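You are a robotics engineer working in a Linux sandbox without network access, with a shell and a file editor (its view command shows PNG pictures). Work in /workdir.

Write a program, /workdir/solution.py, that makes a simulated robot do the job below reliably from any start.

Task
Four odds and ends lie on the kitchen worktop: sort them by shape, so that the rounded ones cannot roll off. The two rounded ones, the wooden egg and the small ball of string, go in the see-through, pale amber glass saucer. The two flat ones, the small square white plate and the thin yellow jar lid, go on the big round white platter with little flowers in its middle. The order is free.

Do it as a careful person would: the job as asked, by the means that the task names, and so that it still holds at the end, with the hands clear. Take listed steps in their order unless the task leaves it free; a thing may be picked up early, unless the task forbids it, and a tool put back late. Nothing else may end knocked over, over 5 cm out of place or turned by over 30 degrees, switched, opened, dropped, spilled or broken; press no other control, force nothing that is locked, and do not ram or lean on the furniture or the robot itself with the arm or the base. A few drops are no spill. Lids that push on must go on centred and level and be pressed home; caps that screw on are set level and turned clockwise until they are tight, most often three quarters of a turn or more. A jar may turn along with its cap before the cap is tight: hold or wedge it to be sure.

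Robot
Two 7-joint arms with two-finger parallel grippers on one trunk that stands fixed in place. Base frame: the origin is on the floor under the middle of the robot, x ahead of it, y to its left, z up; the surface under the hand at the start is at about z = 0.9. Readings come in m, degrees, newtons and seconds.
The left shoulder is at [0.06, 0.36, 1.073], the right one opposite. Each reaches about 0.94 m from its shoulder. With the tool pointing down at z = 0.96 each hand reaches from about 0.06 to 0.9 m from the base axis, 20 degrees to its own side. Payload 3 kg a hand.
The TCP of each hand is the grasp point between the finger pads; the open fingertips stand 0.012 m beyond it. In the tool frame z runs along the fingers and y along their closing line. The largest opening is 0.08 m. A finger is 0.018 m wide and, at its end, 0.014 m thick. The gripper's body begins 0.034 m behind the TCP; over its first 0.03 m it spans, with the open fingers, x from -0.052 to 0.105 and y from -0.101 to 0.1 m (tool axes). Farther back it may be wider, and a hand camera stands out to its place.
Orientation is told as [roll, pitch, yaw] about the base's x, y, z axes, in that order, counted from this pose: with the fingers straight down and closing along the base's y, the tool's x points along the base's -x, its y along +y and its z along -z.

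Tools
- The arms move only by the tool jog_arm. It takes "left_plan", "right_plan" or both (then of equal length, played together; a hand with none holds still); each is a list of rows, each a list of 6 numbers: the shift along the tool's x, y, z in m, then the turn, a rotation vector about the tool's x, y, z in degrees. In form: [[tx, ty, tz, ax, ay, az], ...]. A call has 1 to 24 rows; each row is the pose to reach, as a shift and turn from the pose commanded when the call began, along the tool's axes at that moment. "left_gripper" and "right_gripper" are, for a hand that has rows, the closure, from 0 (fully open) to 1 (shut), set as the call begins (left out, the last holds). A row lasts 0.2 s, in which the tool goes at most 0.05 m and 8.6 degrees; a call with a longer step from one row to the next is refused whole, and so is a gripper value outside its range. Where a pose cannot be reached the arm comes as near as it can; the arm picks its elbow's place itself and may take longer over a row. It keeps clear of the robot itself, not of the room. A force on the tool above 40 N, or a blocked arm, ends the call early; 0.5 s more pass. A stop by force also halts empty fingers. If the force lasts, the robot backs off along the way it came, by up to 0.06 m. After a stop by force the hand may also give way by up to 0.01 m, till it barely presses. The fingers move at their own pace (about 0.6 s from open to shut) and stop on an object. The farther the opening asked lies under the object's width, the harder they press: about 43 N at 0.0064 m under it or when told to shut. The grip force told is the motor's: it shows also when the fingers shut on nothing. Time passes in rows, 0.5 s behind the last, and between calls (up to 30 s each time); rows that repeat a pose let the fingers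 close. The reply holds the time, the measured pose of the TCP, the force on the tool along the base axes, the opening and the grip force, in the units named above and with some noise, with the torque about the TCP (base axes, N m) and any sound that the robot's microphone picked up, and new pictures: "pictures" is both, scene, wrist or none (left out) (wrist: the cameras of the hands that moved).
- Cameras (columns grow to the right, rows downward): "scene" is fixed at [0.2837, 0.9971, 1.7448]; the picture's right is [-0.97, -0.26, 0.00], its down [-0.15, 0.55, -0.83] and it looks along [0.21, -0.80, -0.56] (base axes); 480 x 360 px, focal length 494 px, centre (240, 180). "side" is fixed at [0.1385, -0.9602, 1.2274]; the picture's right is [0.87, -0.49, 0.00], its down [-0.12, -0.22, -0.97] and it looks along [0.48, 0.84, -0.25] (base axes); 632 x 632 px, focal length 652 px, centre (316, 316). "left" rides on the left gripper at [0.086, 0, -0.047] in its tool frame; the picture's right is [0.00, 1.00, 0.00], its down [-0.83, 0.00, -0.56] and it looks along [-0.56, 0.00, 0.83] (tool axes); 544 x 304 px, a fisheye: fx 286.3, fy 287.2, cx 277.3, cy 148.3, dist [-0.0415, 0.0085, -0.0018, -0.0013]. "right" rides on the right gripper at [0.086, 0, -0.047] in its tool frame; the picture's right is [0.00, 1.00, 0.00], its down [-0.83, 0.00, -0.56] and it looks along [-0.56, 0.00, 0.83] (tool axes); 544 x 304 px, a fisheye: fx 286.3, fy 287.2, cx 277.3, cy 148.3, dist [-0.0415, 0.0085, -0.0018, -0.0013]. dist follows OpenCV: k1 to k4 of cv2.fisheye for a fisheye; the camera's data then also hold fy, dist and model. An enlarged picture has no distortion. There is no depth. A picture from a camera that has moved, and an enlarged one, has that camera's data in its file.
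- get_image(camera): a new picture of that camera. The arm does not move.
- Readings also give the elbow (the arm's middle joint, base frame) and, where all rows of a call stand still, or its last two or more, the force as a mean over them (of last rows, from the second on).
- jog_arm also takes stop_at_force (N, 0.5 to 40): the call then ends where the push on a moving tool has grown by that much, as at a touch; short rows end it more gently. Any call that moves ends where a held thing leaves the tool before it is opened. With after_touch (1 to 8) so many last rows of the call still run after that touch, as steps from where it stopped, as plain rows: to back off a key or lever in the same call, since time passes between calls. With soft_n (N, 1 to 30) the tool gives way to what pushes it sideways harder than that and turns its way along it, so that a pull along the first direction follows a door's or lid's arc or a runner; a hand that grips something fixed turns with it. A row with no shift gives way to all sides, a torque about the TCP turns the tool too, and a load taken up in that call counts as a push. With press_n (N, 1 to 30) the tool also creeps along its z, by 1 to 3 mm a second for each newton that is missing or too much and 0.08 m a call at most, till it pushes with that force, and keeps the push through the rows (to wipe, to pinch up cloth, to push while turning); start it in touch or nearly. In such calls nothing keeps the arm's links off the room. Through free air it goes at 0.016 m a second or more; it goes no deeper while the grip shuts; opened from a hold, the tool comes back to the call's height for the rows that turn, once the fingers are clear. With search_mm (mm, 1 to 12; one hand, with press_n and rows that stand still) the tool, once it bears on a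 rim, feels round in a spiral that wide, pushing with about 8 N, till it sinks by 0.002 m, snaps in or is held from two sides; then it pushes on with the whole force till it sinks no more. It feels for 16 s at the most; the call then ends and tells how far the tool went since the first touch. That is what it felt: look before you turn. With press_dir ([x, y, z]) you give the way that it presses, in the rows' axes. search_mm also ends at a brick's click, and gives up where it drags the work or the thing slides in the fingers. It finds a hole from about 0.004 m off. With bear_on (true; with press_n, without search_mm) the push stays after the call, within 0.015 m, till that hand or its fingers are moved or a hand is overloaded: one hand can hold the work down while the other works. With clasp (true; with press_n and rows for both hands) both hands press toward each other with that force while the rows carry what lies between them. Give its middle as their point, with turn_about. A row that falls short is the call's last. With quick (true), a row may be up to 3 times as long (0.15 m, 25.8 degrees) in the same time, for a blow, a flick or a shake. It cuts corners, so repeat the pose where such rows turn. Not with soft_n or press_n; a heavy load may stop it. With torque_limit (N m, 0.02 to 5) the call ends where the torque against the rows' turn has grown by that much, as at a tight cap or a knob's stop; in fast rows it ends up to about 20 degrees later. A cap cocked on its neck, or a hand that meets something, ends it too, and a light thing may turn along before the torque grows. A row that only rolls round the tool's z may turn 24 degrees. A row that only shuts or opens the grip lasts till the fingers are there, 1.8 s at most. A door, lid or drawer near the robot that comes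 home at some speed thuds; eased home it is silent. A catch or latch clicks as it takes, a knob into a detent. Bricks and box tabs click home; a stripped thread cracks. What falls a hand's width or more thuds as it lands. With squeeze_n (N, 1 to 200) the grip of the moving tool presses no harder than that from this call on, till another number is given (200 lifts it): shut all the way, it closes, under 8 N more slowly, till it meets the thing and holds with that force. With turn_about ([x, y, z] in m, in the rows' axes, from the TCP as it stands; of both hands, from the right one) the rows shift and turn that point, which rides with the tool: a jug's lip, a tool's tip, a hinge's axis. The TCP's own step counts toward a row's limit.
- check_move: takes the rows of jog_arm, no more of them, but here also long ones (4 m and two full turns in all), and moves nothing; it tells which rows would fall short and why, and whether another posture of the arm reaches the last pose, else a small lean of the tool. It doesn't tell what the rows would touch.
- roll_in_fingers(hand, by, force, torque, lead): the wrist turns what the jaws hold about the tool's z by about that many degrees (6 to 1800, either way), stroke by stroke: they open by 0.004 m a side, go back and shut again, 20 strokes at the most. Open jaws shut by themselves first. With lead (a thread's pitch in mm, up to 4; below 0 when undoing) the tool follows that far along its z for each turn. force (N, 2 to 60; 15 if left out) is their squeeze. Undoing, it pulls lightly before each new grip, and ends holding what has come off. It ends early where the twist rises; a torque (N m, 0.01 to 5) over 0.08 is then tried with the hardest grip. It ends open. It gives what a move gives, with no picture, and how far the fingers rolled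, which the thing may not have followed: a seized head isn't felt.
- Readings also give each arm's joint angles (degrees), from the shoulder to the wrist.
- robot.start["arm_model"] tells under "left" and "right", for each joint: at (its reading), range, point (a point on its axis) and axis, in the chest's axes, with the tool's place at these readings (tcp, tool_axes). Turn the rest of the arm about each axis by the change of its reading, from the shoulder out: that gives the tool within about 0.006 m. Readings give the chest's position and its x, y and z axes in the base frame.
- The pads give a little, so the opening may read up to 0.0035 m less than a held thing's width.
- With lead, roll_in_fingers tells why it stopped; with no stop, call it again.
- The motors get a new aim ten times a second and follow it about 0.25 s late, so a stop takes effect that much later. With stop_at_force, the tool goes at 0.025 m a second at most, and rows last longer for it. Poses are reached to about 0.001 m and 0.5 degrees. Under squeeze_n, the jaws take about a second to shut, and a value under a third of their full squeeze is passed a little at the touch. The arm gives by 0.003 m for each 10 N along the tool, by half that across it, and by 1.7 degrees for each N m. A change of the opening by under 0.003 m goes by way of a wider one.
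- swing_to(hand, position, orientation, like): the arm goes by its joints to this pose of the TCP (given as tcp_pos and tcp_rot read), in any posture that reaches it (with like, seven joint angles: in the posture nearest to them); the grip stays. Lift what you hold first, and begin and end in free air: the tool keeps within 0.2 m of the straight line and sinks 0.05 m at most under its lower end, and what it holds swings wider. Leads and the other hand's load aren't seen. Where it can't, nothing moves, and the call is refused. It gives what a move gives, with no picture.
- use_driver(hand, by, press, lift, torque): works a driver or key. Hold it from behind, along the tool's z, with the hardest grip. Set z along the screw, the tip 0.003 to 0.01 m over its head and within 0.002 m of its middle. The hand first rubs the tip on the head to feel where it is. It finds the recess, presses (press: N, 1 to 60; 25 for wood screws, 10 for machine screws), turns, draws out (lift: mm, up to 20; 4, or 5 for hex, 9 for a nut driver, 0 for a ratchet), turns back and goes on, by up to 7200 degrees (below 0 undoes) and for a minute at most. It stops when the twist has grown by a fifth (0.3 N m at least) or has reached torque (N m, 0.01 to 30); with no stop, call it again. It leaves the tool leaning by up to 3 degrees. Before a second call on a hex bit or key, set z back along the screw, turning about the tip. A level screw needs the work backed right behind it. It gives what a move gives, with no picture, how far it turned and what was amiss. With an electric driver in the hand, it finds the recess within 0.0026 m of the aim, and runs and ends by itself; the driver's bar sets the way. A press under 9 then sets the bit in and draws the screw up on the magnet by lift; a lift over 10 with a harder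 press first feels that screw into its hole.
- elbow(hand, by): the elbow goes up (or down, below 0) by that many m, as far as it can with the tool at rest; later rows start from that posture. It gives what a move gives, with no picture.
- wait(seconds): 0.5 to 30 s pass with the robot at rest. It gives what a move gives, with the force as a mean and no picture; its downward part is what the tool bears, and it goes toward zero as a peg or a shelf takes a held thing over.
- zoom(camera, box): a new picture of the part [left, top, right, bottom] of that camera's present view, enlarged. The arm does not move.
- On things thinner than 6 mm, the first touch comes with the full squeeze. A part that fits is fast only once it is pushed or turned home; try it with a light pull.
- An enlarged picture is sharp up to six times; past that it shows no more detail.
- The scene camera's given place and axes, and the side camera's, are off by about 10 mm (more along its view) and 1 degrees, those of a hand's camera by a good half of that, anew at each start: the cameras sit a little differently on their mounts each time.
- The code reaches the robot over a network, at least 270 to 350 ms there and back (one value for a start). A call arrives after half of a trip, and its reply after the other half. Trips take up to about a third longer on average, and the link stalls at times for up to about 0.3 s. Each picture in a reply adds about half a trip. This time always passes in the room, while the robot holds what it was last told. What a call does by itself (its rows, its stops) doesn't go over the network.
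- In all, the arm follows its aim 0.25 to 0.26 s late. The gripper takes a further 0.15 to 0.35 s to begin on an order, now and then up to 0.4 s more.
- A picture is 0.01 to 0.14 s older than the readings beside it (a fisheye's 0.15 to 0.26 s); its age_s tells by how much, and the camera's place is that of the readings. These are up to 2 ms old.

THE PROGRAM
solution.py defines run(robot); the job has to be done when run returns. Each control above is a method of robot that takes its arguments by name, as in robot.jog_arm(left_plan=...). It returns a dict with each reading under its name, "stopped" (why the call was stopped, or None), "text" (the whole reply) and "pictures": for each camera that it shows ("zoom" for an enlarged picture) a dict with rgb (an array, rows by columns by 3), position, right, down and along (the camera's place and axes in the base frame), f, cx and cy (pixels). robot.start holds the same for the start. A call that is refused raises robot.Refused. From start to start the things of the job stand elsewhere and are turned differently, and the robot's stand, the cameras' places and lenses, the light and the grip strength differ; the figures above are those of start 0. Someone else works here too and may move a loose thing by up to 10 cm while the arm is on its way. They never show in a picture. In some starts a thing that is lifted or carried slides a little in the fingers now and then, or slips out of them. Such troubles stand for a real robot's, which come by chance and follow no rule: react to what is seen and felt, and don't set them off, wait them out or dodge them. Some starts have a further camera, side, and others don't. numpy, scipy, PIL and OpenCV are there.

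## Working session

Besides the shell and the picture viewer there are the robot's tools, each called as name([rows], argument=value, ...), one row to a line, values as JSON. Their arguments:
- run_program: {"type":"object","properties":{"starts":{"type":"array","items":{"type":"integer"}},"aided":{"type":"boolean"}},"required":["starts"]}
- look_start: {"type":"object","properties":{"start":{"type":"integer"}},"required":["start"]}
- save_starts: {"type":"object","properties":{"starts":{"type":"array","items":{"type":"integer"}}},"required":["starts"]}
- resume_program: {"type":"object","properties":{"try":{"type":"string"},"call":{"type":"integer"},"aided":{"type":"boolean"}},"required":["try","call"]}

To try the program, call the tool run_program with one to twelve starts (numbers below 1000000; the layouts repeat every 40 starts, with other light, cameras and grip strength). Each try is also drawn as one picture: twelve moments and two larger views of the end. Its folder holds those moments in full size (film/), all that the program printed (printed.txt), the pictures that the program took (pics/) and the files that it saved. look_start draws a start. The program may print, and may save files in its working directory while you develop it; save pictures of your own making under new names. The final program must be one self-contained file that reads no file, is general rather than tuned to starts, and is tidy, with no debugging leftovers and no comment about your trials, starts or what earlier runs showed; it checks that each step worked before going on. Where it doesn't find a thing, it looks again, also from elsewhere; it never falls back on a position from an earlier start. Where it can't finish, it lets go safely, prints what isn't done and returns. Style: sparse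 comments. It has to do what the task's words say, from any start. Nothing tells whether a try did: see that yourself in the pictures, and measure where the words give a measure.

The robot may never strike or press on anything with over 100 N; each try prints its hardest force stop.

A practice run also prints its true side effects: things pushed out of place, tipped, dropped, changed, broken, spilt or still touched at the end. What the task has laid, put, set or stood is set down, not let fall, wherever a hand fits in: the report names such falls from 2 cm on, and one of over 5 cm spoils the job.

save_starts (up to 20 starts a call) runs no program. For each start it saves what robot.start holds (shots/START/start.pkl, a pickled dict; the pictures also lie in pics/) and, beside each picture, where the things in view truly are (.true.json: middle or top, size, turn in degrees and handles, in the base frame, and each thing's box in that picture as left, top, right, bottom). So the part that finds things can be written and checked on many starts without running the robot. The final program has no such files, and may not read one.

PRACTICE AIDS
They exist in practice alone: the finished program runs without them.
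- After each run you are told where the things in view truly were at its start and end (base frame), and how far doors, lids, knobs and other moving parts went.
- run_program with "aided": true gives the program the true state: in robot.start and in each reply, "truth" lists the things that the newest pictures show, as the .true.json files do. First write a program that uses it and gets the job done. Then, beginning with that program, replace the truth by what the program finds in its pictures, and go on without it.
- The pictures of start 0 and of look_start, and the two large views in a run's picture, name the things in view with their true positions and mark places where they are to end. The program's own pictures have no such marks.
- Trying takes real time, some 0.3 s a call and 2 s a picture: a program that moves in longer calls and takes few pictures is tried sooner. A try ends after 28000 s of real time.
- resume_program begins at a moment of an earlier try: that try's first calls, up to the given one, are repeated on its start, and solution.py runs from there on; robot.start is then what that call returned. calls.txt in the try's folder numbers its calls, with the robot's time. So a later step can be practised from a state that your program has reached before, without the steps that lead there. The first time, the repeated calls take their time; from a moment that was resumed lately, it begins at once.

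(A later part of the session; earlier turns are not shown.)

```bash
cd /workdir && cat src/d_arm.py
```

```text
# ---------------------------------------------------------------------------------- the arms

def step_count(a, b, stride, twist):
    steps = max(np.linalg.norm((b - a)[:3]) / stride, np.linalg.norm((b - a)[3:]) / twist)
    return int(np.ceil(steps - 1e-6))


def between(way, stride, twist):
    """Evenly spaced poses along the waypoints, without the first."""
    poses = np.vstack([np.linspace(a, b, step_count(a, b, stride, twist) + 1)[1:]
                       for a, b in zip(way, way[1:])])
    return poses if len(poses) else np.array(way[-1:])


class Arm:
    """One arm; `pose` is what it was last told, `measured` where it really is."""
    pose = np.zeros(6)

    def __init__(self, robot, side):
        self.robot, self.side, self.reading = robot, side, robot.start
        self.mirror = 1 if side == "right" else -1
        self.shoulder = np.add(robot.start["chest position"],
                               robot.start["arm_model"][side]["point"][0])
        self.home = posed(self.shoulder + [0.30, -0.03 * self.mirror, 0.10], 0)
        self.pose = self.measured
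        self.mount = Mount()
        self.held = self.load = None

    @property
    def gap(self):
        return self.reading[f"{self.side}_finger_gap"]

    @property
    def parked(self):
        return np.allclose(self.pose, self.home)

    @property
    def measured(self):
        turn = Rotation.from_euler("xyz", self.reading[f"{self.side}_tcp_rot"], degrees=True)
        axis = np.cross(UP, turn.apply(UP))
        lean = Rotation.from_rotvec(axis / np.sinc(np.arcsin(np.linalg.norm(axis)) / np.pi))
        yaw = (lean.inv() * turn).as_rotvec(degrees=True)[2]
        yaw += 360 * round((self.pose[3] - yaw) / 360)
        return np.r_[self.reading[f"{self.side}_tcp_pos"], yaw, lean.as_rotvec(degrees=True)[:2]]

    def in_base_frame(self, points):
        return points @ rotation(self.measured).T + self.measured[:3]

    def limbs(self):
        """Points along the arm, from the shoulder to the gripper."""
        joints = [self.shoulder, self.reading[f"{self.side}_elbow"], self.wrist(self.pose),
                  backed(self.pose, 0.24)[:3], backed(self.pose, 0.06)[:3]]
        return np.vstack([np.linspace(a, b, 10) for a, b in zip(joints, joints[1:])])

    def bearing(self, places):
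        offset = places[..., :2] - self.shoulder[:2]
        return np.degrees(np.arctan2(offset[..., 1], offset[..., 0]))

    def wrist(self, poses):
        axis = rotation(poses)[..., 2]
        flange = poses[..., :3] - 0.207 * axis
        inward = self.shoulder - flange
        return flange + 0.088 * unit(inward - axis * (inward * axis).sum(-1, keepdims=True))

    def leeway(self, poses):
        """Above 0 within the arm's span and twist and, far out, low enough for wall cabinets."""
        span = np.linalg.norm(self.wrist(poses) - self.shoulder, axis=-1)
        twist = self.mirror * (poses[..., 3] - self.bearing(poses))
        top = backed(poses, 0.3)
        near, low = (0.69 - apart(top, (0, 0))) / 0.03, (WORKTOP_Z + HEADROOM - top[..., 2]) / 0.01
        return np.min([np.maximum(near, low), (span - 0.215) / 0.01, (0.704 - span) / 0.008,
                       (154 - abs(twist - 46)) / 6], 0)

    def plan(self, poses):
        """The poses as rows of shifts and turns along the tool's present axes."""
        axes = rotation(self.pose)
        turns = Rotation.from_matrix(axes.T @ rotation(poses)).as_rotvec(degrees=True)
        for before, now in zip(turns, turns[1:]):
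            if np.linalg.norm(now - before) > 180:
                now -= 360 * unit(now)
        return {f"{self.side}_plan": np.c_[(poses[:, :3] - self.pose[:3]) @ axes, turns].tolist()}

    def can_follow(self, way):
        try:
            reply = self.robot.check_move(**self.plan(between([self.pose, *way], 0.2, 40)))
        except self.robot.Refused:
            return False
        return "fall short" not in reply["text"]

    def jog(self, poses, **options):
        """Play the poses; tell whether a touch ended the call."""
        try:
            self.reading = self.robot.jog_arm(**self.plan(poses), **options)
        except self.robot.Refused as refusal:
            raise Setback(f"a move of the {self.side} arm was refused: {refusal}") from None
        stopped, line = self.reading["stopped"], between([self.pose, *poses], 0.0002, 1)
        self.pose = poses[-1]
        if stopped:
            self.pose = line[np.linalg.norm(line[:, :3] - self.measured[:3], axis=1).argmin()]
        touched = bool(stopped) and "as much as was asked" in stopped
        error = self.measured - self.pose
        astray = np.linalg.norm(error[:3]) > 0.012 or abs(error[3:]).max() > 4
        if astray or (stopped and not touched):
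            self.pose = self.measured
            raise Setback(f"the {self.side} arm did not get through: {stopped or 'it fell short'}")
        return touched

    def follow(self, way, stride=0.03):
        """Go through the waypoints, easing into each, in as few calls as will do."""
        batch, start = [], self.pose
        for end in between([start, *way], 22 * stride, 22 * 4.8):
            count = step_count(start, end, stride, 4.8) + 1
            share = np.linspace(0, 1, count + 1)[1:]
            if len(batch) + count > 24:
                self.jog(np.array(batch))
                batch = []
            batch += list(start + np.outer(share ** 2 * (3 - 2 * share), end - start))
            start = end
        self.jog(np.array(batch + batch[-1:])[:24])

    def nudge(self, shift):
        self.follow([shifted(self.pose, shift)], stride=0.012)

    def settle(self, position, tolerance):
        """Work off the arm's own error, down to `tolerance` along the closing line."""
        for _ in range(4):
            error = position - self.measured[:3]
            across = error @ rotation(self.pose)[:, 1]
            if abs(across) < tolerance and np.linalg.norm(error) < 0.0035:
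                return
            self.nudge(error)

    def feel(self, shift, creep=0.022):
        """Move by that much, the last `creep` of it very slowly; stop at a touch and tell of it."""
        end = shifted(self.pose, shift)
        slow = shifted(end, -unit(shift) * min(creep, np.linalg.norm(shift)))
        poses = np.vstack([between([self.pose, slow], 0.005, 1), between([slow, end], 0.002, 1)])
        return any(self.jog(poses[i:i + 24], stop_at_force=TOUCH) for i in range(0, len(poses), 24))

    def grip(self, gap):
        closure = {f"{self.side}_gripper": float(np.clip(1 - gap / FULL_GAP, 0, 1))}
        for _ in range(3):
            before = self.gap
            self.jog(np.tile(self.pose, (3, 1)), squeeze_n=SQUEEZE, **closure)
            gripping = gap == 0 and self.reading[f"{self.side}_grasp_force"] > 0.5 * SQUEEZE
            if gripping or abs(self.gap - gap) < 0.002 or abs(self.gap - before) < 0.0003:
                return

    def view(self, box=NORMAL_BOX):
        picture = self.robot.zoom(camera=self.side, box=box)["pictures"]["zoom"]
        parts = [np.transpose(grid(*zip(low, high))) * (1, side, 1)
                 for low, high in islice(zip(*hand_boxes(self.gap)), 3) for side in (-1, 1)]
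        parts += [self.load] if self.held else []
        return View(picture, self.mount, map(self.in_base_frame, parts))
```

```bash
cd /workdir && head -c 29000 src/e_job.py
```

```text
# ---------------------------------------------------------------------------------- planning

def tilted(holds, spot):
    """Hand poses, given from the foot of a level thing, for the thing as it lies at the spot."""
    axis = np.cross(UP, thing_axes(spot)[2])
    tilt = axis / np.sinc(np.arcsin(np.linalg.norm(axis)) / np.pi)
    positions = spot[:3] + Rotation.from_rotvec(tilt).apply(holds[..., :3])
    return np.concatenate([positions, holds[..., 3:] + np.degrees(np.roll(tilt, 1))], -1)


@dataclass
class Grasp:
    kind: Kind
    spot: np.ndarray
    hold: np.ndarray
    gap: float

    @property
    def pose(self):
        return tilted(self.hold, self.spot)

    @property
    def release_gap(self):
        return self.gap if self.kind in FLAT else self.gap - 0.008

    def carried(self, rests, turns, lean_shares):
        """Hand poses and spots once the thing is turned by `turns` degrees and put at `rests`."""
        spin = np.exp(1j * np.radians(turns))
        aside, lean = complex(*self.hold[:2]) * spin, complex(*self.hold[4:]) * spin * lean_shares
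        positions = rests[:, :3] + np.c_[aside.real, aside.imag, np.full(len(rests), self.hold[2])]
        return (np.c_[positions, self.hold[3] + turns, lean.real, lean.imag],
                np.c_[rests[:, :3], self.spot[3] + np.radians(turns), rests[:, 4:]])


def grasps(space, kind, spot, may_lean):
    """The ways to take a thing from above, best first; the square plate is pinched by its rim."""
    bearing, turn = space.arm.bearing(spot), np.degrees(spot[3])
    step = {PLATE: 90, LID: 15}.get(kind, 7.5)
    yaws = (turn if len(kind.turns) > 1 else bearing) + np.arange(-450, 450, step)
    pitches = np.arange(-48, 49, 6) if may_lean else 0
    rolls, lifts = (0, 0.002) if kind in FLAT else (np.arange(-24, 25, 8), (0.002, 0.008))
    yaw, pitch, roll, height, offset = grid(yaws[abs(yaws - bearing) < 210], pitches, rolls, lifts,
                                            (0.0475, -0.0475) if kind is PLATE else 0.0)
    costs = abs(yaw - bearing) / 70 + abs(pitch) / 12 + abs(roll) / 4 + 400 * height
    across = heading(np.radians(yaw + 90))
    if kind in FLAT:
        lean = np.radians(abs(pitch))
        height += kind.floor_height + FINGERTIP * np.cos(lean) + 0.0095 * np.sin(lean)
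        gaps = np.full(len(yaw), 0.026 if kind is PLATE else FULL_GAP)
        costs += 5 * abs(across @ spot[4:]) * (kind is LID)
    else:
        askew = np.radians(yaw - turn) * (kind is EGG)
        height += kind.height / 2
        gaps = np.minimum(2 * extent(kind, askew + np.pi / 2) + 0.02, FULL_GAP)
        costs += 4 * abs(np.sin(2 * askew)) + 3 * np.sin(askew) ** 2
    holds = posed(np.c_[offset[:, None] * across, height], yaw, pitch, roll)
    poses = tilted(holds, spot)
    for blocked in space.room.blocked_grasps:
        alike = (rotation(poses)[..., 1] @ rotation(blocked)[:, 1]) ** 20
        costs += 15 * alike * (apart(poses, blocked) < 0.02)
    best = space.approachable(poses, costs, gaps, -0.002)
    return (Grasp(kind, spot, holds[i], gaps[i]) for i in best)


def upright_grasp(space, kind, spot):
    return next(grasps(space, kind, spot, may_lean=False), None)


def settings(space, grasp, rests, place_costs):
    """(hand pose, spot) for the ways to set a grasped thing down at the rests, best first."""
    lean = np.linalg.norm(grasp.hold[4:])
    shares = 1 if grasp.kind in FLAT or not lean else (1, 0.6, 0.2)
    index, turns, shares = grid(np.arange(len(rests)), np.arange(-330, 331, 15), shares)
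    poses, spots = grasp.carried(rests[index], turns, shares)
    twists = poses[:, 3] - space.arm.bearing(spots)
    costs = (place_costs(index, spots) + abs(turns) / 60 + abs(twists) / 120
             + (1 - shares) * lean / (3 if grasp.kind is BALL else 8))
    best = space.approachable(poses, costs, grasp.release_gap, 0.001)
    return ((poses[i], spots[i]) for i in best)


def dish_settings(room, space, grasp):
    """On the dish's flat floor, clear of its other thing, or out of that thing's way."""
    kind, dish, partner = grasp.kind, GOALS[grasp.kind], PARTNERS[grasp.kind]
    centre, shoulder = room.spots[dish], space.arm.shoulder

    def place_costs(_, spots):
        rim = reach(kind, spots, centre)
        costs = 300 * np.maximum(0, rim.max(1) - dish.floor_radius - 0.004)
        if room.holds(dish, partner):
            gap = gap_between(kind, spots, partner, room.spots[partner])
            costs += 400 * np.maximum(0, 0.012 - gap) + 15 * apart(spots, centre)
            costs[gap < 0] = np.inf
        else:
            costs += 250 * np.maximum(-0.005, rim.min(1))
            for place in (shoulder, room.spots.get(partner, shoulder)):
                costs += np.maximum(0, unit((spots - centre)[:, :2]) @ unit(place[:2] - centre[:2]))
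        return np.where(rim.max(1) < dish.radius - 0.012, costs, np.inf)

    radii, angles = grid(np.linspace(0.2, 0.9, 8) * dish.floor_radius, ALL_ROUND[::3])
    places = centre[:2] + radii[:, None] * heading(angles)
    return settings(space, grasp, room.rests(kind, places), place_costs)


def free_settings(room, space, grasp, users):
    """On bare worktop near the thing, well inside its edges and within the users' reach."""
    size = extent(grasp.kind, ALL_ROUND).max()
    places, inside = room.worktop(bare=True)
    rests = room.rests(grasp.kind, places)
    footprints = cKDTree(space.points[:, :2], balanced_tree=False)
    around = footprints.query(places, distance_upper_bound=0.2)[0]
    usable = (rests[:, 2] == room.level) & (inside > size + 0.02) & (around > size + 0.012)
    for arm in users:
        usable &= abs(apart(places, arm.shoulder) - 0.555) < 0.205
    costs = (100 * np.maximum(0, size + 0.045 - around) + 100 * np.maximum(0, size + 0.05 - inside)
             + 6 * apart(places, grasp.spot))
    best = np.flatnonzero(usable)[np.argsort(costs[usable])]
    best = best[np.sort(thinned(rests[best, :3], 0.02))][:40]
    return settings(space, grasp, rests[best], lambda index, _: costs[best][index])


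# ----------------------------------------------------------------------------------- the job

class Job:
    def __init__(self, robot):
        self.arms = [Arm(robot, side) for side in HANDS]
        self.room = Room()
        self.setbacks = Counter()
        self.tracked, self.current, self.confirmed = set(), set(), set()

    # Moving

    def space(self, arm, *ignored, ample=WORKING_ROOM):
        return Space(arm, self.room, self.room.obstacles(arm.held, *ignored), ample)

    def travel(self, space, goal, onward=()):
        """Go to the goal if there is a clear way; tell whether there was."""
        way = space.route(goal, onward)
        if way:
            space.arm.follow(way, stride=0.016 if space.arm.held else 0.03)
        return bool(way)

    def park(self, arm):
        spaces = (self.space(arm, ample=ample) for ample in (LOOKING_ROOM, WORKING_ROOM))
        if not arm.parked and not any(self.travel(space, arm.home) for space in spaces):
            raise Setback(f"the {arm.side} arm has no clear way back")

    def make_room(self, arm):
        for other in self.arms:
            if other is not arm:
                self.park(other)

    # Looking

    def scan(self, arm, base):
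        """Take a stereo pair from here and from `base` further along the closing line."""
        first = arm.view()
        arm.follow([shifted(arm.pose, base * rotation(arm.pose)[:, 1])])
        views = [first, arm.view()]
        limbs = np.vstack([other.limbs() for other in self.arms if other is not arm])
        self.room.add(arm.mount.stereo(views), limbs)
        return views

    def scan_from(self, space, pose, base):
        arm, side = space.arm, base / 2 * rotation(pose)[:, 1]
        ends = np.array([shifted(pose, -side), shifted(pose, side)])
        if arm.leeway(ends).min() > -1 and space.clearance(ends, arm.gap).min() > 0.5 * space.ample:
            self.make_room(arm)
            if self.travel(space, ends[0], ends[1:]):
                return self.scan(arm, base)
        return []

    def overview(self, arm, radius, bearing, yaw, pitch):
        """Scan from high up; angles count toward the other arm."""
        place = arm.shoulder[:2] + radius * heading(np.radians(bearing * arm.mirror))
        pose = posed(np.r_[place, self.room.level + 0.28], yaw * arm.mirror, pitch)
        return self.scan_from(self.space(arm, ample=LOOKING_ROOM), pose, 0.07)

    def survey(self):
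        """Map the worktop from above and note where each thing seems to be."""
        for arm in self.arms:
            self.scan(arm, -0.06 * arm.mirror)
        for arm in self.arms:
            self.overview(arm, 0.41, 38, 38, 10)
            self.overview(arm, 0.41, 4, 4, -5)
        self.guess()
        for arm in sorted(self.arms, key=lambda a: apart(a.shoulder, self.middle())):
            missing = any(kind not in self.room.spots for kind in (*DISHES, *GOALS))
            if missing and self.overview(arm, 0.33, 0, -60, 0):
                self.guess()

    def guess(self):
        for kind in (*DISHES, *GOALS):
            if kind not in self.room.spots:
                for value, spot in self.sightings(kind, self.room.views(), self.reachable())[:1]:
                    if value > kind.sure:
                        self.room.note(kind, spot)

    def middle(self):
        return np.mean([spot[:2] for spot in self.room.spots.values()] or [(0.6, 0.0)], 0)

    def reachable(self):
        places = self.room.worktop()[0]
        return places[np.min([apart(places, arm.shoulder) for arm in self.arms], 0) < 0.95]

    def look(self, target, size, angle):
        """A close stereo pair of a place, if possible steeply and from `angle` degrees aside."""
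        swing, back, height, pitch = grid((0, 20, -20, 40, -40, 65, -65),
                                          (-0.03, 0, 0.04, 0.08, 0.12, 0.17, 0.23),
                                          (0.12, 0.15, 0.2), (0, 12))
        slant = np.degrees(np.arctan2(back + 0.086, height + 0.047))
        costs = (abs(swing - angle) / 20 + abs(slant - max(18, 220 * size)) / 6 + pitch / 12
                 + 25 * abs(height - min(0.11 + 0.6 * size, 0.2)))
        arms = sorted(self.arms, key=lambda a: apart(target, a.shoulder) + 0.1 * a.parked)
        for arm in arms:
            yaw, space = arm.bearing(target) + swing, self.space(arm, ample=LOOKING_ROOM)
            places = target[:2] - back[:, None] * heading(np.radians(yaw))
            poses = posed(np.c_[places, self.room.level + height], yaw, pitch)
            for i in islice(space.ranked(poses, costs, arm.gap, 0.045), 8):
                views = self.scan_from(space, poses[i], 0.05)
                if views:
                    return views
        return []

    def sightings(self, kind, views, places):
        """(likeness, spot) pairs, best first, but none where the other rounded thing is tracked."""
        tracked = {thing: self.room.spots[thing] for thing in self.tracked}
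        taken = tracked.get(PARTNERS[kind] if kind in ROUNDED else None, (np.inf, np.inf))
        rests = self.room.rests(kind, places[apart(places, taken) > 0.03])
        found = detect(kind, rests, views, 12 if kind in ROUNDED else 6, tracked.get(kind))
        return [(value, spot) for value, spot in found if apart(spot, taken) > 0.03]

    def recognise(self, kind, views, near, radius, allowance=0.0):
        """The thing's spot in the views, on the worktop and within the radius, or None."""
        places = disc(near, radius, 0.003)
        off_worktop = cKDTree(np.vstack([self.reachable(), near[:2]])).query(places)[0] > 0.01
        found = self.sightings(kind, views, places[~off_worktop])
        return next((spot for value, spot in found if value > kind.sure - allowance), None)

    def track(self, kind, spot):
        """Note where a thing surely is; what lay in a dish has gone along with it."""
        shift = (spot - self.room.spots.get(kind, spot)) * [1, 1, 0, 0, 0, 0]
        if np.linalg.norm(shift) > 0.008:
            for thing in GOALS:
                if GOALS[thing] is kind and self.room.holds(kind, thing):
                    self.room.note(thing, self.room.spots[thing] + shift)
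        self.room.note(kind, spot)
        self.tracked.add(kind)

    def find(self, kind):
        """Look where a thing most likely is, until a close look bears out a sure sighting."""
        known, places = self.room.spots.get(kind), self.reachable()
        if known is None:
            middle, clues = self.middle(), self.sightings(kind, self.room.views(), places)
        else:
            middle, clues = known, [(0.85, known)]
        clues += [(kind.sure - 0.2, place) for place in places[thinned(places, 0.13)]]
        visited = np.zeros((0, 2))

        def promise(clue):
            value, place = clue
            visits = (apart(visited, place) < (0.04 if value > kind.sure else 0.1)).sum()
            return value - 0.25 * (apart(place, middle) + visits)

        for attempt in range(14):
            value, target = max(clues, key=promise)
            angle = (0, 40, -40)[(attempt + self.setbacks[kind]) % 3]
            views = self.look(target, kind.radius, angle)
            spot = self.recognise(kind, views, target, 0.13)
            if spot is not None and value > kind.sure and apart(spot, target) < 0.05:
                self.track(kind, spot)
                return views
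            places, visited = self.reachable(), np.r_[visited, [target[:2]]]
            clues += self.sightings(kind, views, places[apart(places, target) < 0.35])[:3]
        raise Setback(f"the {kind.name} is nowhere to be seen")

    def inspect(self, dish):
        """Look at a dish and confirm which of its things lie in it."""
        things = [kind for kind in GOALS if GOALS[kind] is dish]
        self.confirmed -= set(things)
        views = self.find(dish)
        for kind in things:
            if self.room.holds(dish, kind):
                spot = self.recognise(kind, views, self.room.spots[dish], dish.radius + 0.03)
                if spot is not None and apart(spot, self.room.spots[kind]) < 0.05:
                    self.track(kind, spot)
                    self.confirm(kind)
        self.current.add(dish)

    def confirm(self, kind):
        """A thing is in its place if it lies within its dish's rim, and not on its partner."""
        dish, partner, spots = GOALS[kind], PARTNERS[kind], self.room.spots
        overlap = 0.004 if kind in FLAT else 0.012
        stacked = (partner in self.confirmed
                   and gap_between(kind, spots[kind], partner, spots[partner]) < -overlap)
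        if self.room.holds(dish, kind) and not stacked:
            self.confirmed.add(kind)

    # Choosing

    def destinations(self, space, grasp, helper):
        if not helper:
            return dish_settings(self.room, space, grasp)
        theirs = self.space(helper, grasp.kind)
        options = islice(free_settings(self.room, space, grasp, (space.arm, helper)), 200)
        return ((pose, spot) for pose, spot in options if upright_grasp(theirs, grasp.kind, spot))

    def plans(self, kind):
        """(arm, grasp, helper); with a helper, the arm only brings the thing within its reach."""
        spot, dish = self.room.spots[kind], self.room.spots[GOALS[kind]]
        near, far = sorted(self.arms, key=lambda a: apart(dish, a.shoulder))
        direct = sorted(self.arms, key=lambda a: apart([spot, dish], a.shoulder).max())
        for may_lean in (False, True) if kind in FLAT else (True,):
            for arm, helper in [(arm, None) for arm in direct] + [(far, near)]:
                if helper and upright_grasp(self.space(helper, kind), kind, spot):
                    continue
                space = self.space(arm, kind)
                for grasp in islice(grasps(space, kind, spot, may_lean), 10):
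                    if next(self.destinations(space, grasp, helper), None):
                        yield arm, grasp, helper

    # Handling

    def check_hold(self, arm):
        low, high = {PLATE: (0.0015, 0.014), LID: (0.068, 0.0795)}.get(arm.held, (0.030, 0.064))
        if not low < arm.gap < high:
            raise Setback(f"the {arm.held.name} is not in the fingers")

    def pick(self, arm, grasp):
        """From above the thing: look once more, go down round it, grip and lift."""
        kind, axes = grasp.kind, rotation(grasp.pose)
        spot = self.recognise(kind, [arm.view()], grasp.spot, 0.06)
        if spot is None or apart(spot, grasp.spot) > 0.009:
            raise Setback(f"the {kind.name} is no longer where it was")
        across = axes[:, 1] * [1, 1, 0]
        grasp.spot = shifted(grasp.spot, across * (across @ (spot - grasp.spot)[:3]))
        self.current.clear()
        if not (self.straddle if kind in FLAT else self.descend)(arm, grasp):
            self.room.blocked_grasps.append(grasp.pose)
            arm.follow([backed(grasp.pose, APPROACH)], stride=0.01)
            raise Setback(f"the hand met something on its way down to the {kind.name}")
        arm.grip(0)
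        arm.held, arm.load = kind, (surface(kind, grasp.spot) - grasp.pose[:3]) @ axes
        self.check_hold(arm)
        rise = max(self.room.level + CARRY - grasp.spot[2], 0.034)
        arm.nudge(rise * axes[:, 2] / axes[2, 2])
        self.check_hold(arm)

    @staticmethod
    def descend(arm, grasp):
        """Feel down along the fingers; tell whether they got round the thing."""
        arm.settle(backed(grasp.pose, APPROACH)[:3], 0.002)
        arm.feel(grasp.pose[:3] - arm.measured[:3], creep=0.008)
        return (grasp.pose - arm.measured)[:3] @ rotation(grasp.pose)[:, 2] < 0.006

    @staticmethod
    def straddle(arm, grasp):
        """Feel down to what a flat thing lies on; a finger that lands on the thing moves aside."""
        goal, across, up = grasp.pose[:3], rotation(grasp.pose)[:, 1], thing_axes(grasp.spot)[2]
        for aside in (0.0, 0.0013, -0.0013, 0.0026, -0.0026, 0.004, -0.004):
            arm.settle(goal + aside * across + 0.016 * up, 0.0006 if grasp.kind is LID else 0.002)
            arm.feel(up * ((goal - arm.measured[:3]) @ up - 0.007))
            if (arm.measured[:3] - goal) @ up < 0.0045:
                arm.nudge(0.001 * up)
                return True
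            arm.nudge(0.005 * up)
        return False

    def hover(self, space, options):
        """Carry the thing over the first of the settings that has a clear way."""
        for pose, spot in islice(options, 12):
            above = shifted(pose, UP * (self.room.level + CARRY - spot[2]))
            if self.travel(space, above, [pose]):
                self.check_hold(space.arm)
                return pose, spot
        raise Setback(f"there is no clear way to set the {space.arm.held.name} down")

    def dish_stayed(self, arm, dish):
        """Look at the dish past the held thing; if it has been moved, note that."""
        before = self.room.spots[dish]
        spot = self.recognise(dish, [arm.view(WIDE_BOX)], before, 0.12, allowance=0.1)
        if spot is None:
            self.tracked.discard(dish)
            raise Setback(f"the {dish.name} is no longer where it was")
        if apart(spot, before) < 0.02:
            return True
        self.track(dish, spot)
        return False

    def set_down(self, arm, grasp, pose, spot):
        arm.settle(np.r_[pose[:2], arm.measured[2]], 0.002)
        arm.feel(UP * (pose[2] - 0.01 - arm.measured[2]))
        self.check_hold(arm)
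        if arm.measured[2] > pose[2] + 0.02:
            raise Setback(f"something is in the way under the {grasp.kind.name}")
        self.track(grasp.kind, spot)
        self.release(arm, grasp.release_gap)

    def release(self, arm, gap):
        arm.held = arm.load = None
        arm.grip(gap)
        arm.follow([backed(arm.pose, APPROACH)], stride=0.01)

    def let_go(self, arm, grasp):
        """After a setback: set down what is still held, and get the open hand clear."""
        if arm.held:
            arm.grip(0)
        if arm.held and arm.gap > 0.0015:
            try:
                arm.nudge(UP * max(0.0, grasp.pose[2] + CARRY - arm.pose[2]))
                space = self.space(arm)
                options = free_settings(self.room, space, grasp, [arm])
                self.set_down(arm, grasp, *self.hover(space, options))
                return
            except Setback:
                if arm.held and arm.gap > 0.0015:
                    arm.feel(UP * (grasp.pose[2] - 0.01 - arm.measured[2]))
        if arm.held:
            below = arm.in_base_frame(arm.load.mean(0))
            self.room.note(arm.held, self.room.rests(arm.held, below[None, :2])[0])
        arm.held = arm.load = None
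        if arm.pose[2] < grasp.pose[2] + APPROACH / 2:
            self.release(arm, grasp.gap)

    def transfer(self, kind):
        """Take a thing to its dish or, if no arm can do that alone, to where the other arm can."""
        dish = GOALS[kind]
        self.find(kind)
        self.confirm(kind)
        if kind in self.confirmed:
            return
        for arm, grasp, helper in islice(self.plans(kind), 10):
            self.make_room(arm)
            if abs(arm.gap - grasp.gap) > 0.002:
                arm.grip(grasp.gap)
            if self.travel(self.space(arm), backed(grasp.pose, APPROACH), [grasp.pose]):
                break
        else:
            raise Setback(f"there is no way to take the {kind.name}")
        try:
            self.pick(arm, grasp)
            for _ in range(3):
                space = self.space(arm)
                pose, spot = self.hover(space, self.destinations(space, grasp, helper))
                if helper or self.dish_stayed(arm, dish):
                    break
            self.set_down(arm, grasp, pose, spot)
        except Setback:
            self.tracked.discard(kind)
            self.let_go(arm, grasp)
            raise
        if not helper:
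            self.inspect(dish)
            if kind not in self.confirmed:
                raise Setback(f"the {kind.name} is not seen in its place")

    def attempt(self, step, *arguments):
        try:
            step(*arguments)
        except Setback as trouble:
            print(f"Setback: {trouble}.")
            return False
        return True

    def next_up(self):
        """The thing to move or the dish to look at next; after two setbacks others go first."""
        left = [kind for kind, dish in GOALS.items() if kind not in self.confirmed
                and self.setbacks[kind] < 6 and self.setbacks[dish] < 3]
        if left:
            kind = min(left, key=lambda thing: self.setbacks[thing] // 2)
            return kind if GOALS[kind] in self.tracked else GOALS[kind]
        return next((d for d in DISHES if d not in self.current and self.setbacks[d] < 3), None)

    def work(self):
        self.attempt(self.survey)
        for kind in islice(iter(self.next_up, None), 40):
            if not self.attempt(self.inspect if kind in DISHES else self.transfer, kind):
                self.setbacks[kind] += 1
        for arm in self.arms:
            self.attempt(self.park, arm)


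def run(robot):
    job = Job(robot)
    job.work()
    for kind, dish in GOALS.items():
        if kind in job.confirmed:
            print(f"Done: the {kind.name} lies in its place, the {dish.name}.")
        else:
            print(f"NOT done: the {kind.name} is not seen in its place, the {dish.name}.")
```

```bash
cd /workdir && ls runs | tail -30; cat dev/sum.sh; cat dev/debug.py; cat dev/t_touch.py; ls runs/012*
```

```text
005_start39
006_start0
007_start0
008_start1
008_start10
008_start2
009_start1
009_start10
009_start11
009_start24
009_start32
009_start35
010_start11
010_start37
011_start40
011_start48
011_start50
011_start53
011_start56
011_start62
011_start64
011_start72
012_start112
012_start41
012_start42
012_start45
012_start46
012_start49
012_start50
012_start75
#!/bin/sh
# short summary of runs: dev/sum.sh 011
for d in runs/$1_start*; do echo "== $d $(tail -1 $d/trace.txt)"; grep -E "SETBACK|Traceback|REFUSED|EXTRA" $d/trace.txt | cut -c1-150; 
grep -E "^pick|^set_down" $d/trace.txt | awk '{c=$NF; if (c<0.005) print}' | cut -c1-130
grep "detect" $d/trace.txt | sed 's/ tint \[[^]]*\]//' | awk '/^  detect/{n++} n<=6{printf "%s ", $2; for(i=3;i<=NF;i++) if ($i ~ /\]$/) {printf "%s ", $(i+1); break}} END{print "| detects", n}'
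done

# ---- development wrapper
import pickle as _pk, time as _time, traceback as _tb
_LOG=[]; _TXT=[]; _STATES=[]
def _say(*a):
    _TXT.append(' '.join(str(x) for x in a))
_r=lambda a,n=3:np.round(np.asarray(a,float),n).tolist()
_JOB=[None]; _SPY=[None]
def _truth(kind):
    N={EGG:'darning egg',BALL:'small ball of kitchen string',LID:'spare jar lid',PLATE:'pulp tray',SAUCER:'amber glass saucer',PLATTER:'floral cake platter'}
    return _TRUE.get(N[kind])
_TRUE={}
class _Spy:
    def __init__(s,robot): s._r=robot; s.start=robot.start; s.Refused=robot.Refused; s.n=0; s.t=0; s._see(robot.start)
    def _see(s,r):
        for t in r.get('truth',[]) or []: _TRUE[t['name']]=t
    def __getattr__(s,name):
        f=getattr(s._r,name)
        def g(**k):
            s.n+=1
            try: r=f(**k)
            except s.Refused as e: _say('REFUSED',name,str(e)[:200]); raise
            s._see(r); s.t=r.get('t',s.t)
            if name=='check_move' and 'short' in r['text']: _say('  check:',r['text'][:170])
            if name=='jog_arm':
                h='left' if 'left_plan' in k else 'right'
                o={a[-7:]:round(b,2) for a,b in k.items() if 'plan' not in a and a!='squeeze_n'}
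                extra=[l for l in r['text'].split('\n') if not l.startswith(('left_','right_','chest','t:','left joints','right joints','stopped in','stops so far'))]
                st=(r['stopped'] or '')
                if 'as much as was asked' in st: st=st[11:17]+' TOUCH'
                _say(f"   #{s.n} t{s.t} {h[0]} n{len(k[h+'_plan'])}",r[h+'_tcp_pos'],r[h+'_tcp_rot'],'gap',r[h+'_finger_gap'],r[h+'_grasp_force'],'F',r[h+'_contact_force'],o or '',st[:200])
                if extra: _say('  EXTRA',s.n,extra)
            return r
        return g
_view0=Arm.view
def _view(self,box=NORMAL_BOX):
    v=_view0(self,box); v.id=len(_LOG)
    _LOG.append(dict(png=cv2.imencode('.png',v.rgb)[1],f=v.f,middle=v.middle,axes=v.given_axes,origin=v.given_origin,open=np.packbits(v.open),hand=self.side,call=self.robot.n,truth=dict(_TRUE),shift=self.mount.shift,turn=self.mount.turn))
    return v
Arm.view=_view
_DET=[]
_detect0=detect
def detect(kind,feet,views,count=6,known=None):
    t=_time.process_time(); found=_detect0(kind,feet,views,count,known); T=_truth(kind)
    uniq=[]
    for v,s in found:
        if all(apart(s,u)>0.01 for _,u in uniq): uniq.append((v,s))
    _DET.append(dict(kind=kind.name,views=[v.id for v in views],centre=feet.mean(0),radius=apart(feet,feet.mean(0)).max(),found=uniq,truth=T,known=known,level=_JOB[0].room.level,spots={k.name:s for k,s in _JOB[0].room.spots.items()},mounts=[(v.mount.shift,v.mount.turn) for v in views]))
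    e='' if T is None or not uniq else f"err {_r((uniq[0][1][:2]-T['centre'][:2])*1000,0)}"
    _say(f"  detect {kind.name.split()[-1]}{'' if known is None else '*'} v{[v.id for v in views]}",' | '.join(f"{v:.2f} {_r(s[:2])}" for v,s in uniq[:2]),'tint',_r(tint(kind,uniq[0][1],views)[1:],2) if uniq else '',e,f'{_time.process_time()-t:.1f}s')
    return found
def _state(tag):
    j=_JOB[0]
    _STATES.append(dict(tag=tag,call=_SPY[0].n,raised=np.float32(j.room.raised),level=j.room.level,history=[(k.name,s) for k,s in j.room.history],poses=[a.pose for a in j.arms],gaps=[a.gap for a in j.arms]))
def _wrap(cls,name,fmt):
    f=getattr(cls,name)
    def g(self,*a,**k):
        _say(name,f'@{_SPY[0].n} t{_SPY[0].t}',fmt(self,*a,**k))
        try: return f(self,*a,**k)
        except Setback as e:
            if not getattr(e,'said',0):
                _say('SETBACK',e); e.said=1
                if len(_STATES)<8: _state(str(e))
            raise
    setattr(cls,name,g)
_wrap(Job,'transfer',lambda s,k:k.name+f' level {s.room.level:.4f} '+' '.join(f"{a.side[0]}{_r(a.mount.shift*1000,1)}" for a in s.arms))
_wrap(Job,'inspect',lambda s,k:k.name)
_wrap(Job,'pick',lambda s,a,g:f"{a.side} {g.kind.name} {_r(g.pose[:3])} {_r(g.pose[3:],0)} gap {g.gap:.3f} clear {s.space(a,g.kind).clearance(g.pose[None],g.gap)[0]:.3f}")
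_wrap(Job,'set_down',lambda s,a,g,p,sp:f"{_r(p[:3])} {_r(p[3:],0)} spot {_r(sp)} clear {s.space(a).clearance(p[None],g.release_gap)[0]:.3f}")
_wrap(Job,'let_go',lambda s,*a:'')
_init0=Job.__init__
def _init(self,robot): _init0(self,robot); _JOB[0]=self
Job.__init__=_init
_run0=run
def run(robot):
    spy=_SPY[0]=_Spy(robot); t=_time.process_time()
    try: _run0(spy)
    except Exception: _say(_tb.format_exc()); print(_tb.format_exc()[-700:])
    j=_JOB[0]
    _say('END cpu',round(_time.process_time()-t),'views',len(_LOG),'calls',spy.n,'t',spy.t)
    open('trace.txt','w').write('\n'.join(_TXT)+'\n')
    _pk.dump(dict(views=_LOG,det=_DET,states=_STATES,raised=np.float32(j.room.raised),clutter=np.float32(j.room.clutter()),level=j.room.level,mounts={a.side:(a.mount.shift,a.mount.turn) for a in j.arms}),open('log.pkl','wb'))
import sys; sys.path.insert(0,'/workdir/dev')
from offline import *
run=sys.argv[1]; L=pickle.load(open(f'runs/{run}/log.pkl','rb'))
st=L['states'][int(sys.argv[2])]; pose=st['poses'][1]; gap=st['gaps'][1]; P=st['raised']
P=P[np.linalg.norm(P[:,:2]-pose[:2],axis=1)<0.3]
ax=S.rotation(pose); loc=(P-pose[:3])@ax
lo,hi=S.hand_boxes(gap)
q=loc.copy(); q[:,1]=abs(q[:,1])
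for i,(l,h) in enumerate(zip(lo,hi)):
    d=np.linalg.norm(q-np.clip(q,l,h),axis=1); j=d.argmin(); print(i,round(d[j],4),P[j].round(3),loc[j].round(3))
ims=[]
for (u,v,su,sv) in ((1,0,-1,-1),(1,2,-1,-1),(0,2,1,-1)):
    im=np.full((600,600,3),255,np.uint8); c=pose[:3]+[0,0.03,0.05]
    f=lambda p:(int(300+su*(p[u]-c[u])*1500),int(300+sv*(p[v]-c[v])*1500))
    Q=P[abs(P[:,0]-0.89)<0.08] if (u,v)==(1,2) else P[(P[:,1]>-0.12)&(P[:,1]<-0.03)] if (u,v)==(0,2) else P
    Q=Q[np.argsort(Q[:,2])]
    cols=cv2.applyColorMap(np.uint8(np.clip((Q[:,2:]-0.9)/0.2*255,0,255)),cv2.COLORMAP_JET)[:,0].tolist()
    for p,col in zip(Q,cols): cv2.circle(im,f(p),2,col,-1)
    for l,h in list(zip(lo,hi))[:5]:
        for sg in (1,-1):
            C=np.transpose(S.grid(*zip(l,h)))*(1,sg,1)@ax.T+pose[:3]
            cv2.polylines(im,[cv2.convexHull(np.int32([f(p) for p in C]))],True,(0,0,0),1)
    ims.append(im)
V=[cv2.resize(cv2.imdecode(L['views'][int(i)]['png'],1)[...,::-1],(600,600)) for i in sys.argv[3:6]]
cv2.imwrite('view/a.png',np.vstack([np.hstack(ims),np.hstack(V)]))
runs/012_start112:
calls.txt
film
film.png
log.pkl
pics
printed.txt
solution.py
trace.txt

runs/012_start41:
calls.txt
film
film.png
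log.pkl
pics
printed.txt
solution.py
trace.txt

runs/012_start42:
calls.txt
film
film.png
log.pkl
pics
printed.txt
solution.py
trace.txt

runs/012_start45:
calls.txt
film
film.png
log.pkl
pics
printed.txt
solution.py
trace.txt

runs/012_start46:
calls.txt
film
film.png
log.pkl
pics
printed.txt
solution.py
trace.txt

runs/012_start49:
calls.txt
film
film.png
log.pkl
pics
printed.txt
solution.py
trace.txt

runs/012_start50:
calls.txt
film
film.png
log.pkl
pics
printed.txt
solution.py
trace.txt

runs/012_start75:
calls.txt
film
film.png
log.pkl
pics
printed.txt
solution.py
trace.txt
```

```bash
cd /workdir && cat runs/012_start112/printed.txt | cut -c1-400; grep -n "pick.*ball" -A32 runs/012_start112/trace.txt | sed 's/ tint \[[^]]*\]//' | cut -c1-170; ls runs/012_start112/film
```

```text
Setback: the square plate is not in the fingers.
Done: the square plate lies in its place, the platter.
Done: the yellow lid lies in its place, the platter.
Done: the wooden egg lies in its place, the glass saucer.
Done: the ball of string lies in its place, the glass saucer.
145:pick @165 t378.3 right ball of string [0.922, -0.156, 0.923] [171.0, -6.0, -36.0] gap 0.059 clear 0.015
146-  detect string* v[44] 0.87 [0.925, -0.157] | 0.29 [0.945, -0.161] err [2.0, -2.0] 0.3s
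147-   #167 t382.8 r n13 [0.9204, -0.1561, 0.9248] [0.0, 35.7, 170.6] gap 0.059 0.0 F [0.5, -0.8, -0.1] {'t_force': 3.5} 
148-   #168 t385.3 r n3 [0.9204, -0.1562, 0.9249] [0.0, 35.7, 170.7] gap 0.0386 24.9 F [0.6, 0.6, -0.2] {'gripper': 1.0} 
149-   #169 t387.6 r n7 [0.8876, -0.1504, 0.9696] [0.0, 35.7, 170.7] gap 0.0386 24.7 F [-0.3, 1.0, -0.6]  
150-   #171 t393.8 r n22 [0.6525, 0.0559, 0.9678] [0.2, 35.5, -159.3] gap 0.0386 25.4 F [-0.3, -0.6, 0.4]  
151-  detect saucer* v[45] 0.64 [0.685, 0.069] | 0.26 [0.626, -0.001] err [1.0, -0.0] 0.2s
152-set_down @172 t393.8 [0.652, 0.055, 0.928] [201.0, 13.0, -34.0] spot [0.652, 0.055, 0.905, 0.524, 0.0, 0.0] clear 0.008
153-   #173 t398.3 r n17 [0.652, 0.0552, 0.9299] [0.1, 35.6, -159.3] gap 0.0384 25.0 F [-0.1, 0.1, 0.6] {'t_force': 3.5} row 13 TOUCH
154-   #174 t400.0 r n3 [0.653, 0.055, 0.9298] [0.3, 36.0, -159.2] gap 0.0508 0.1 F [-0.4, 0.5, 0.1] {'gripper': 0.36} 
155-   #175 t402.5 r n8 [0.6218, 0.0443, 0.9749] [0.3, 36.0, -159.2] gap 0.0508 0.2 F [0.2, -0.6, 0.2]  
156-inspect @175 t402.5 glass saucer
157-   #177 t407.8 r n19 [0.6603, 0.0459, 1.0121] [-17.8, 2.2, 117.1] gap 0.0508 0.1 F [0.4, -0.6, -0.6]  
158-   #178 t412.7 r n20 [0.6987, 0.0475, 1.0489] [0.2, 0.1, 34.5] gap 0.0508 0.0 F [0.6, -0.4, 0.0]  
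159-   #180 t415.0 r n4 [0.671, 0.0882, 1.0492] [0.2, 0.1, 34.5] gap 0.0508 0.1 F [-0.3, 0.0, 0.0]  
160-  detect saucer* v[46, 47] 0.97 [0.684, 0.068] err [0.0, -1.0] 0.4s
161-  detect egg* v[46, 47] 0.93 [0.694, 0.091] | 0.22 [0.733, 0.052] err [0.0, -1.0] 1.5s
162-  detect string* v[46, 47] 0.88 [0.656, 0.054] | 0.18 [0.704, 0.01] err [-0.0, -1.0] 0.3s
163-inspect @181 t415.0 platter
164-   #183 t424.4 r n20 [0.7133, -0.449, 1.0507] [-0.1, 0.1, -5.7] gap 0.0508 0.1 F [0.4, -0.2, 0.6]  
165-   #185 t426.7 r n4 [0.7157, -0.3993, 1.0502] [-0.2, 0.1, -5.6] gap 0.0508 0.1 F [-0.6, 0.4, -1.1]  
166-  detect platter* v[48, 49] 1.09 [0.753, -0.428] err [0.0, -0.0] 0.3s
167-  detect plate* v[48, 49] 1.02 [0.753, -0.466] | 0.35 [0.812, -0.596] err [-1.0, 1.0] 2.8s
168-  detect lid* v[48, 49] 1.05 [0.754, -0.371] | 0.06 [0.779, -0.604] err [0.0, -1.0] 0.4s
169-   #188 t436.7 r n17 [0.3601, -0.3883, 1.1746] [0.0, 0.1, -0.2] gap 0.0508 0.0 F [-0.5, 0.5, 0.4]  
170-END cpu 103 views 50 calls 188 t 436.7
00_0s.png
01_19s.png
02_43s.png
03_88s.png
04_110s.png
05_134s.png
06_173s.png
07_208s.png
08_250s.png
09_299s.png
10_378s.png
11_437s.png
```

```bash
cd /workdir && cat runs/012_start45/printed.txt | cut -c1-400;  grep -v "^   #" runs/012_start45/trace.txt | sed 's/ tint \[[^]]*\]//' | cut -c1-140
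```

```text
Setback: the right arm did not get through: stopped in row 11 (right hand): the held thing left the tool; the commanded pose is now the measured one.
Setback: the right arm did not get through: stopped in row 6 (right hand): the held thing left the tool; the commanded pose is now the measured one.
Setback: the right arm did not get through: stopped in row 14 (right hand): the held thing left the tool; the commanded pose is now the measured one.
Done: the square plate lies in its place, the platter.
Done: the yellow lid lies in its place, the platter.
Done: the wooden egg lies in its place, the glass saucer.
Done: the ball of string lies in its place, the glass saucer.
  detect platter v[0, 3, 4, 6, 8, 10] 0.61 [0.746, -0.476] err [-7.0, 2.0] 1.5s
  detect saucer v[0, 3, 4, 6, 8, 10] 0.69 [0.668, -0.051] err [-2.0, -1.0] 1.1s
  detect plate v[0, 3, 4, 6, 8, 10] 0.69 [0.648, -0.26] | 0.34 [0.65, -0.048] err [-2.0, -0.0] 10.6s
  detect lid v[0, 3, 4, 6, 8, 10] 0.75 [0.655, 0.103] | 0.22 [0.777, -0.244] err [-2.0, -1.0] 1.1s
  detect egg v[0, 3, 4, 6, 8, 10] 0.67 [0.758, -0.236] | 0.45 [0.639, 0.095] err [-5.0, 0.0] 9.6s
  detect string v[0, 3, 4, 6, 8, 10] 0.58 [0.912, -0.236] | 0.32 [0.6, -0.7] err [-7.0, 1.0] 2.4s
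inspect @30 t41.6 platter
  detect platter v[12, 13] 0.84 [0.752, -0.478] err [-1.0, 0.0] 0.3s
transfer @35 t77.5 square plate level 0.8991 l[1.4, 2.0, -7.8] r[-0.5, 0.4, 0.8]
  detect plate v[14, 15] 0.79 [0.649, -0.259] | 0.35 [0.678, -0.386] err [-1.0, 1.0] 1.7s
pick @43 t94.6 right square plate [0.649, -0.212, 0.918] [0.0, 0.0, 0.0] gap 0.026 clear 0.025
  detect plate* v[16] 0.91 [0.648, -0.262] err [-2.0, -2.0] 0.5s
  detect platter* v[17] 0.83 [0.754, -0.478] err [1.0, 0.0] 0.2s
set_down @52 t112.0 [0.752, -0.469, 0.924] [0.0, 0.0, 0.0] spot [0.752, -0.516, 0.906, 0.0, 0.0, 0.0] clear 0.025
inspect @55 t120.8 platter
  detect platter* v[18, 19] 1.09 [0.752, -0.477] err [-1.0, 1.0] 0.3s
  detect plate* v[18, 19] 1.00 [0.75, -0.514] | 0.42 [0.815, -0.643] err [-2.0, 2.0] 2.0s
transfer @60 t125.2 yellow lid level 0.8994 l[1.4, 2.0, -7.8] r[-0.1, 1.1, 0.0]
  detect lid v[20, 21] 0.88 [0.657, 0.102] | 0.17 [0.678, -0.01] err [0.0, -2.0] 0.2s
pick @72 t156.1 right yellow lid [0.657, 0.102, 0.914] [38.0, 0.0, 0.0] gap 0.080 clear 0.022
  detect lid* v[22] 1.00 [0.656, 0.104] | -0.08 [0.688, 0.057] err [-1.0, -0.0] 0.2s
  detect platter* v[23] 0.67 [0.749, -0.485] err [-4.0, -7.0] 0.2s
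set_down @82 t177.1 [0.752, -0.42, 0.92] [83.0, 0.0, 0.0] spot [0.752, -0.42, 0.906, 0.785, 0.0, 0.0] clear 0.013
inspect @85 t185.8 platter
  detect platter* v[24, 25] 1.11 [0.752, -0.477] err [-1.0, 1.0] 0.5s
  detect plate* v[24, 25] 0.98 [0.749, -0.514] | 0.42 [0.908, -0.554] err [-3.0, 2.0] 2.9s
  detect lid* v[24, 25] 1.04 [0.75, -0.418] | 0.04 [0.843, -0.526] err [-3.0, 1.0] 0.5s
inspect @90 t193.7 glass saucer
  detect saucer v[26, 27] 0.73 [0.724, -0.052] err [-1.0, 1.0] 0.4s
  detect saucer v[26, 27] 0.73 [0.724, -0.052] | 0.28 [0.812, -0.177] err [-1.0, 1.0] 0.3s
  detect saucer v[28, 29] 0.68 [0.724, -0.053] | 0.14 [0.792, -0.154] err [-1.0, -0.0] 0.4s
transfer @100 t216.0 wooden egg level 0.8998 l[0.4, 3.0, -7.9] r[-0.7, 2.0, -0.7]
  detect egg v[30, 31] 0.78 [0.762, -0.236] | 0.33 [0.731, -0.116] err [-1.0, -0.0] 2.0s
pick @108 t235.0 right wooden egg [0.762, -0.236, 0.922] [-5.0, 0.0, 0.0] gap 0.061 clear 0.025
  detect egg* v[32] 0.98 [0.762, -0.236] | 0.30 [0.81, -0.274] err [-1.0, 0.0] 0.7s
let_go @114 t248.7 
SETBACK the right arm did not get through: stopped in row 11 (right hand): the held thing left the tool; the commanded pose is now the measu
transfer @115 t250.1 wooden egg level 0.8998 l[0.4, 3.0, -7.9] r[-0.7, 1.9, -0.5]
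  detect egg v[33, 34] 0.30 [0.847, -0.081] | 0.26 [0.83, -0.041] err [146.0, 185.0] 1.7s
  detect egg v[33, 34] 0.30 [0.847, -0.081] | 0.26 [0.83, -0.041] err [146.0, 186.0] 2.1s
  detect egg v[35, 36] 0.33 [0.845, -0.078] | 0.30 [0.831, -0.013] err [144.0, 188.0] 1.7s
  detect egg v[35, 36] 0.68 [0.699, -0.265] | 0.38 [0.92, -0.239] err [-2.0, 1.0] 2.5s
  detect egg v[37, 38] 0.81 [0.701, -0.267] | 0.26 [0.746, -0.394] err [-0.0, -1.0] 1.7s
pick @133 t289.6 right wooden egg [0.701, -0.267, 0.922] [-39.0, 0.0, 0.0] gap 0.061 clear 0.025
  detect egg* v[39] 1.08 [0.7, -0.266] | 0.35 [0.72, -0.293] err [-1.0, -0.0] 0.5s
SETBACK the right arm did not get through: stopped in row 6 (right hand): the held thing left the tool; the commanded pose is now the measur
let_go @137 t299.4 
transfer @138 t300.9 ball of string level 0.8998 l[0.4, 3.0, -7.9] r[-0.7, 1.9, -0.5]
  detect string v[40, 41] 0.78 [0.915, -0.238] | 0.17 [0.967, -0.192] err [-4.0, -1.0] 0.6s
pick @146 t314.0 right ball of string [0.915, -0.238, 0.923] [8.0, 3.0, -24.0] gap 0.059 clear 0.009
  detect string* v[42] 0.89 [0.921, -0.237] | 0.38 [0.92, -0.197] err [2.0, 0.0] 0.4s
  detect saucer* v[43] 0.90 [0.724, -0.053] err [-0.0, -0.0] 0.3s
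set_down @155 t332.7 [0.747, -0.044, 0.928] [23.0, 9.0, -22.0] spot [0.747, -0.044, 0.905, 0.262, 0.0, 0.0] clear 0.012
inspect @158 t341.7 glass saucer
  detect saucer* v[44, 45] 0.91 [0.724, -0.053] err [-1.0, 0.0] 0.5s
  detect string* v[44, 45] 0.90 [0.754, -0.04] | 0.19 [0.768, -0.069] err [-1.0, 1.0] 0.7s
transfer @163 t346.8 wooden egg level 0.8998 l[0.4, 3.0, -7.9] r[-0.7, 1.9, -0.5]
  detect egg v[46, 47] 0.83 [0.713, -0.252] | 0.26 [0.738, -0.395] err [0.0, -1.0] 2.3s
pick @171 t365.6 right wooden egg [0.713, -0.252, 0.922] [-5.0, 0.0, 0.0] gap 0.061 clear 0.025
  detect egg* v[48] 1.06 [0.713, -0.251] | 0.32 [0.706, -0.304] err [0.0, -0.0] 0.8s
let_go @177 t379.1 
SETBACK the right arm did not get through: stopped in row 14 (right hand): the held thing left the tool; the commanded pose is now the measu
transfer @178 t380.6 wooden egg level 0.8998 l[0.4, 3.0, -7.9] r[-0.7, 1.9, -0.5]
  detect egg v[49, 50] 0.62 [0.718, -0.056] | 0.29 [0.787, -0.143] err [-3.0, 1.0] 2.3s
inspect @183 t385.9 platter
  detect platter* v[51, 52] 1.10 [0.752, -0.479] err [-1.0, -1.0] 0.4s
  detect plate* v[51, 52] 1.00 [0.75, -0.515] | 0.46 [0.846, -0.631] err [-2.0, 1.0] 3.1s
  detect lid* v[51, 52] 1.06 [0.751, -0.419] | 0.10 [0.864, -0.622] err [-2.0, 0.0] 0.5s
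inspect @188 t397.1 glass saucer
  detect saucer* v[53, 54] 0.91 [0.724, -0.053] err [-1.0, 0.0] 0.4s
  detect egg* v[53, 54] 0.94 [0.718, -0.056] | 0.29 [0.832, -0.031] err [-3.0, 1.0] 1.4s
  detect string* v[53, 54] 0.77 [0.76, -0.032] | 0.30 [0.775, -0.065] err [1.0, 2.0] 0.3s
END cpu 112 views 55 calls 195 t 419.2
```

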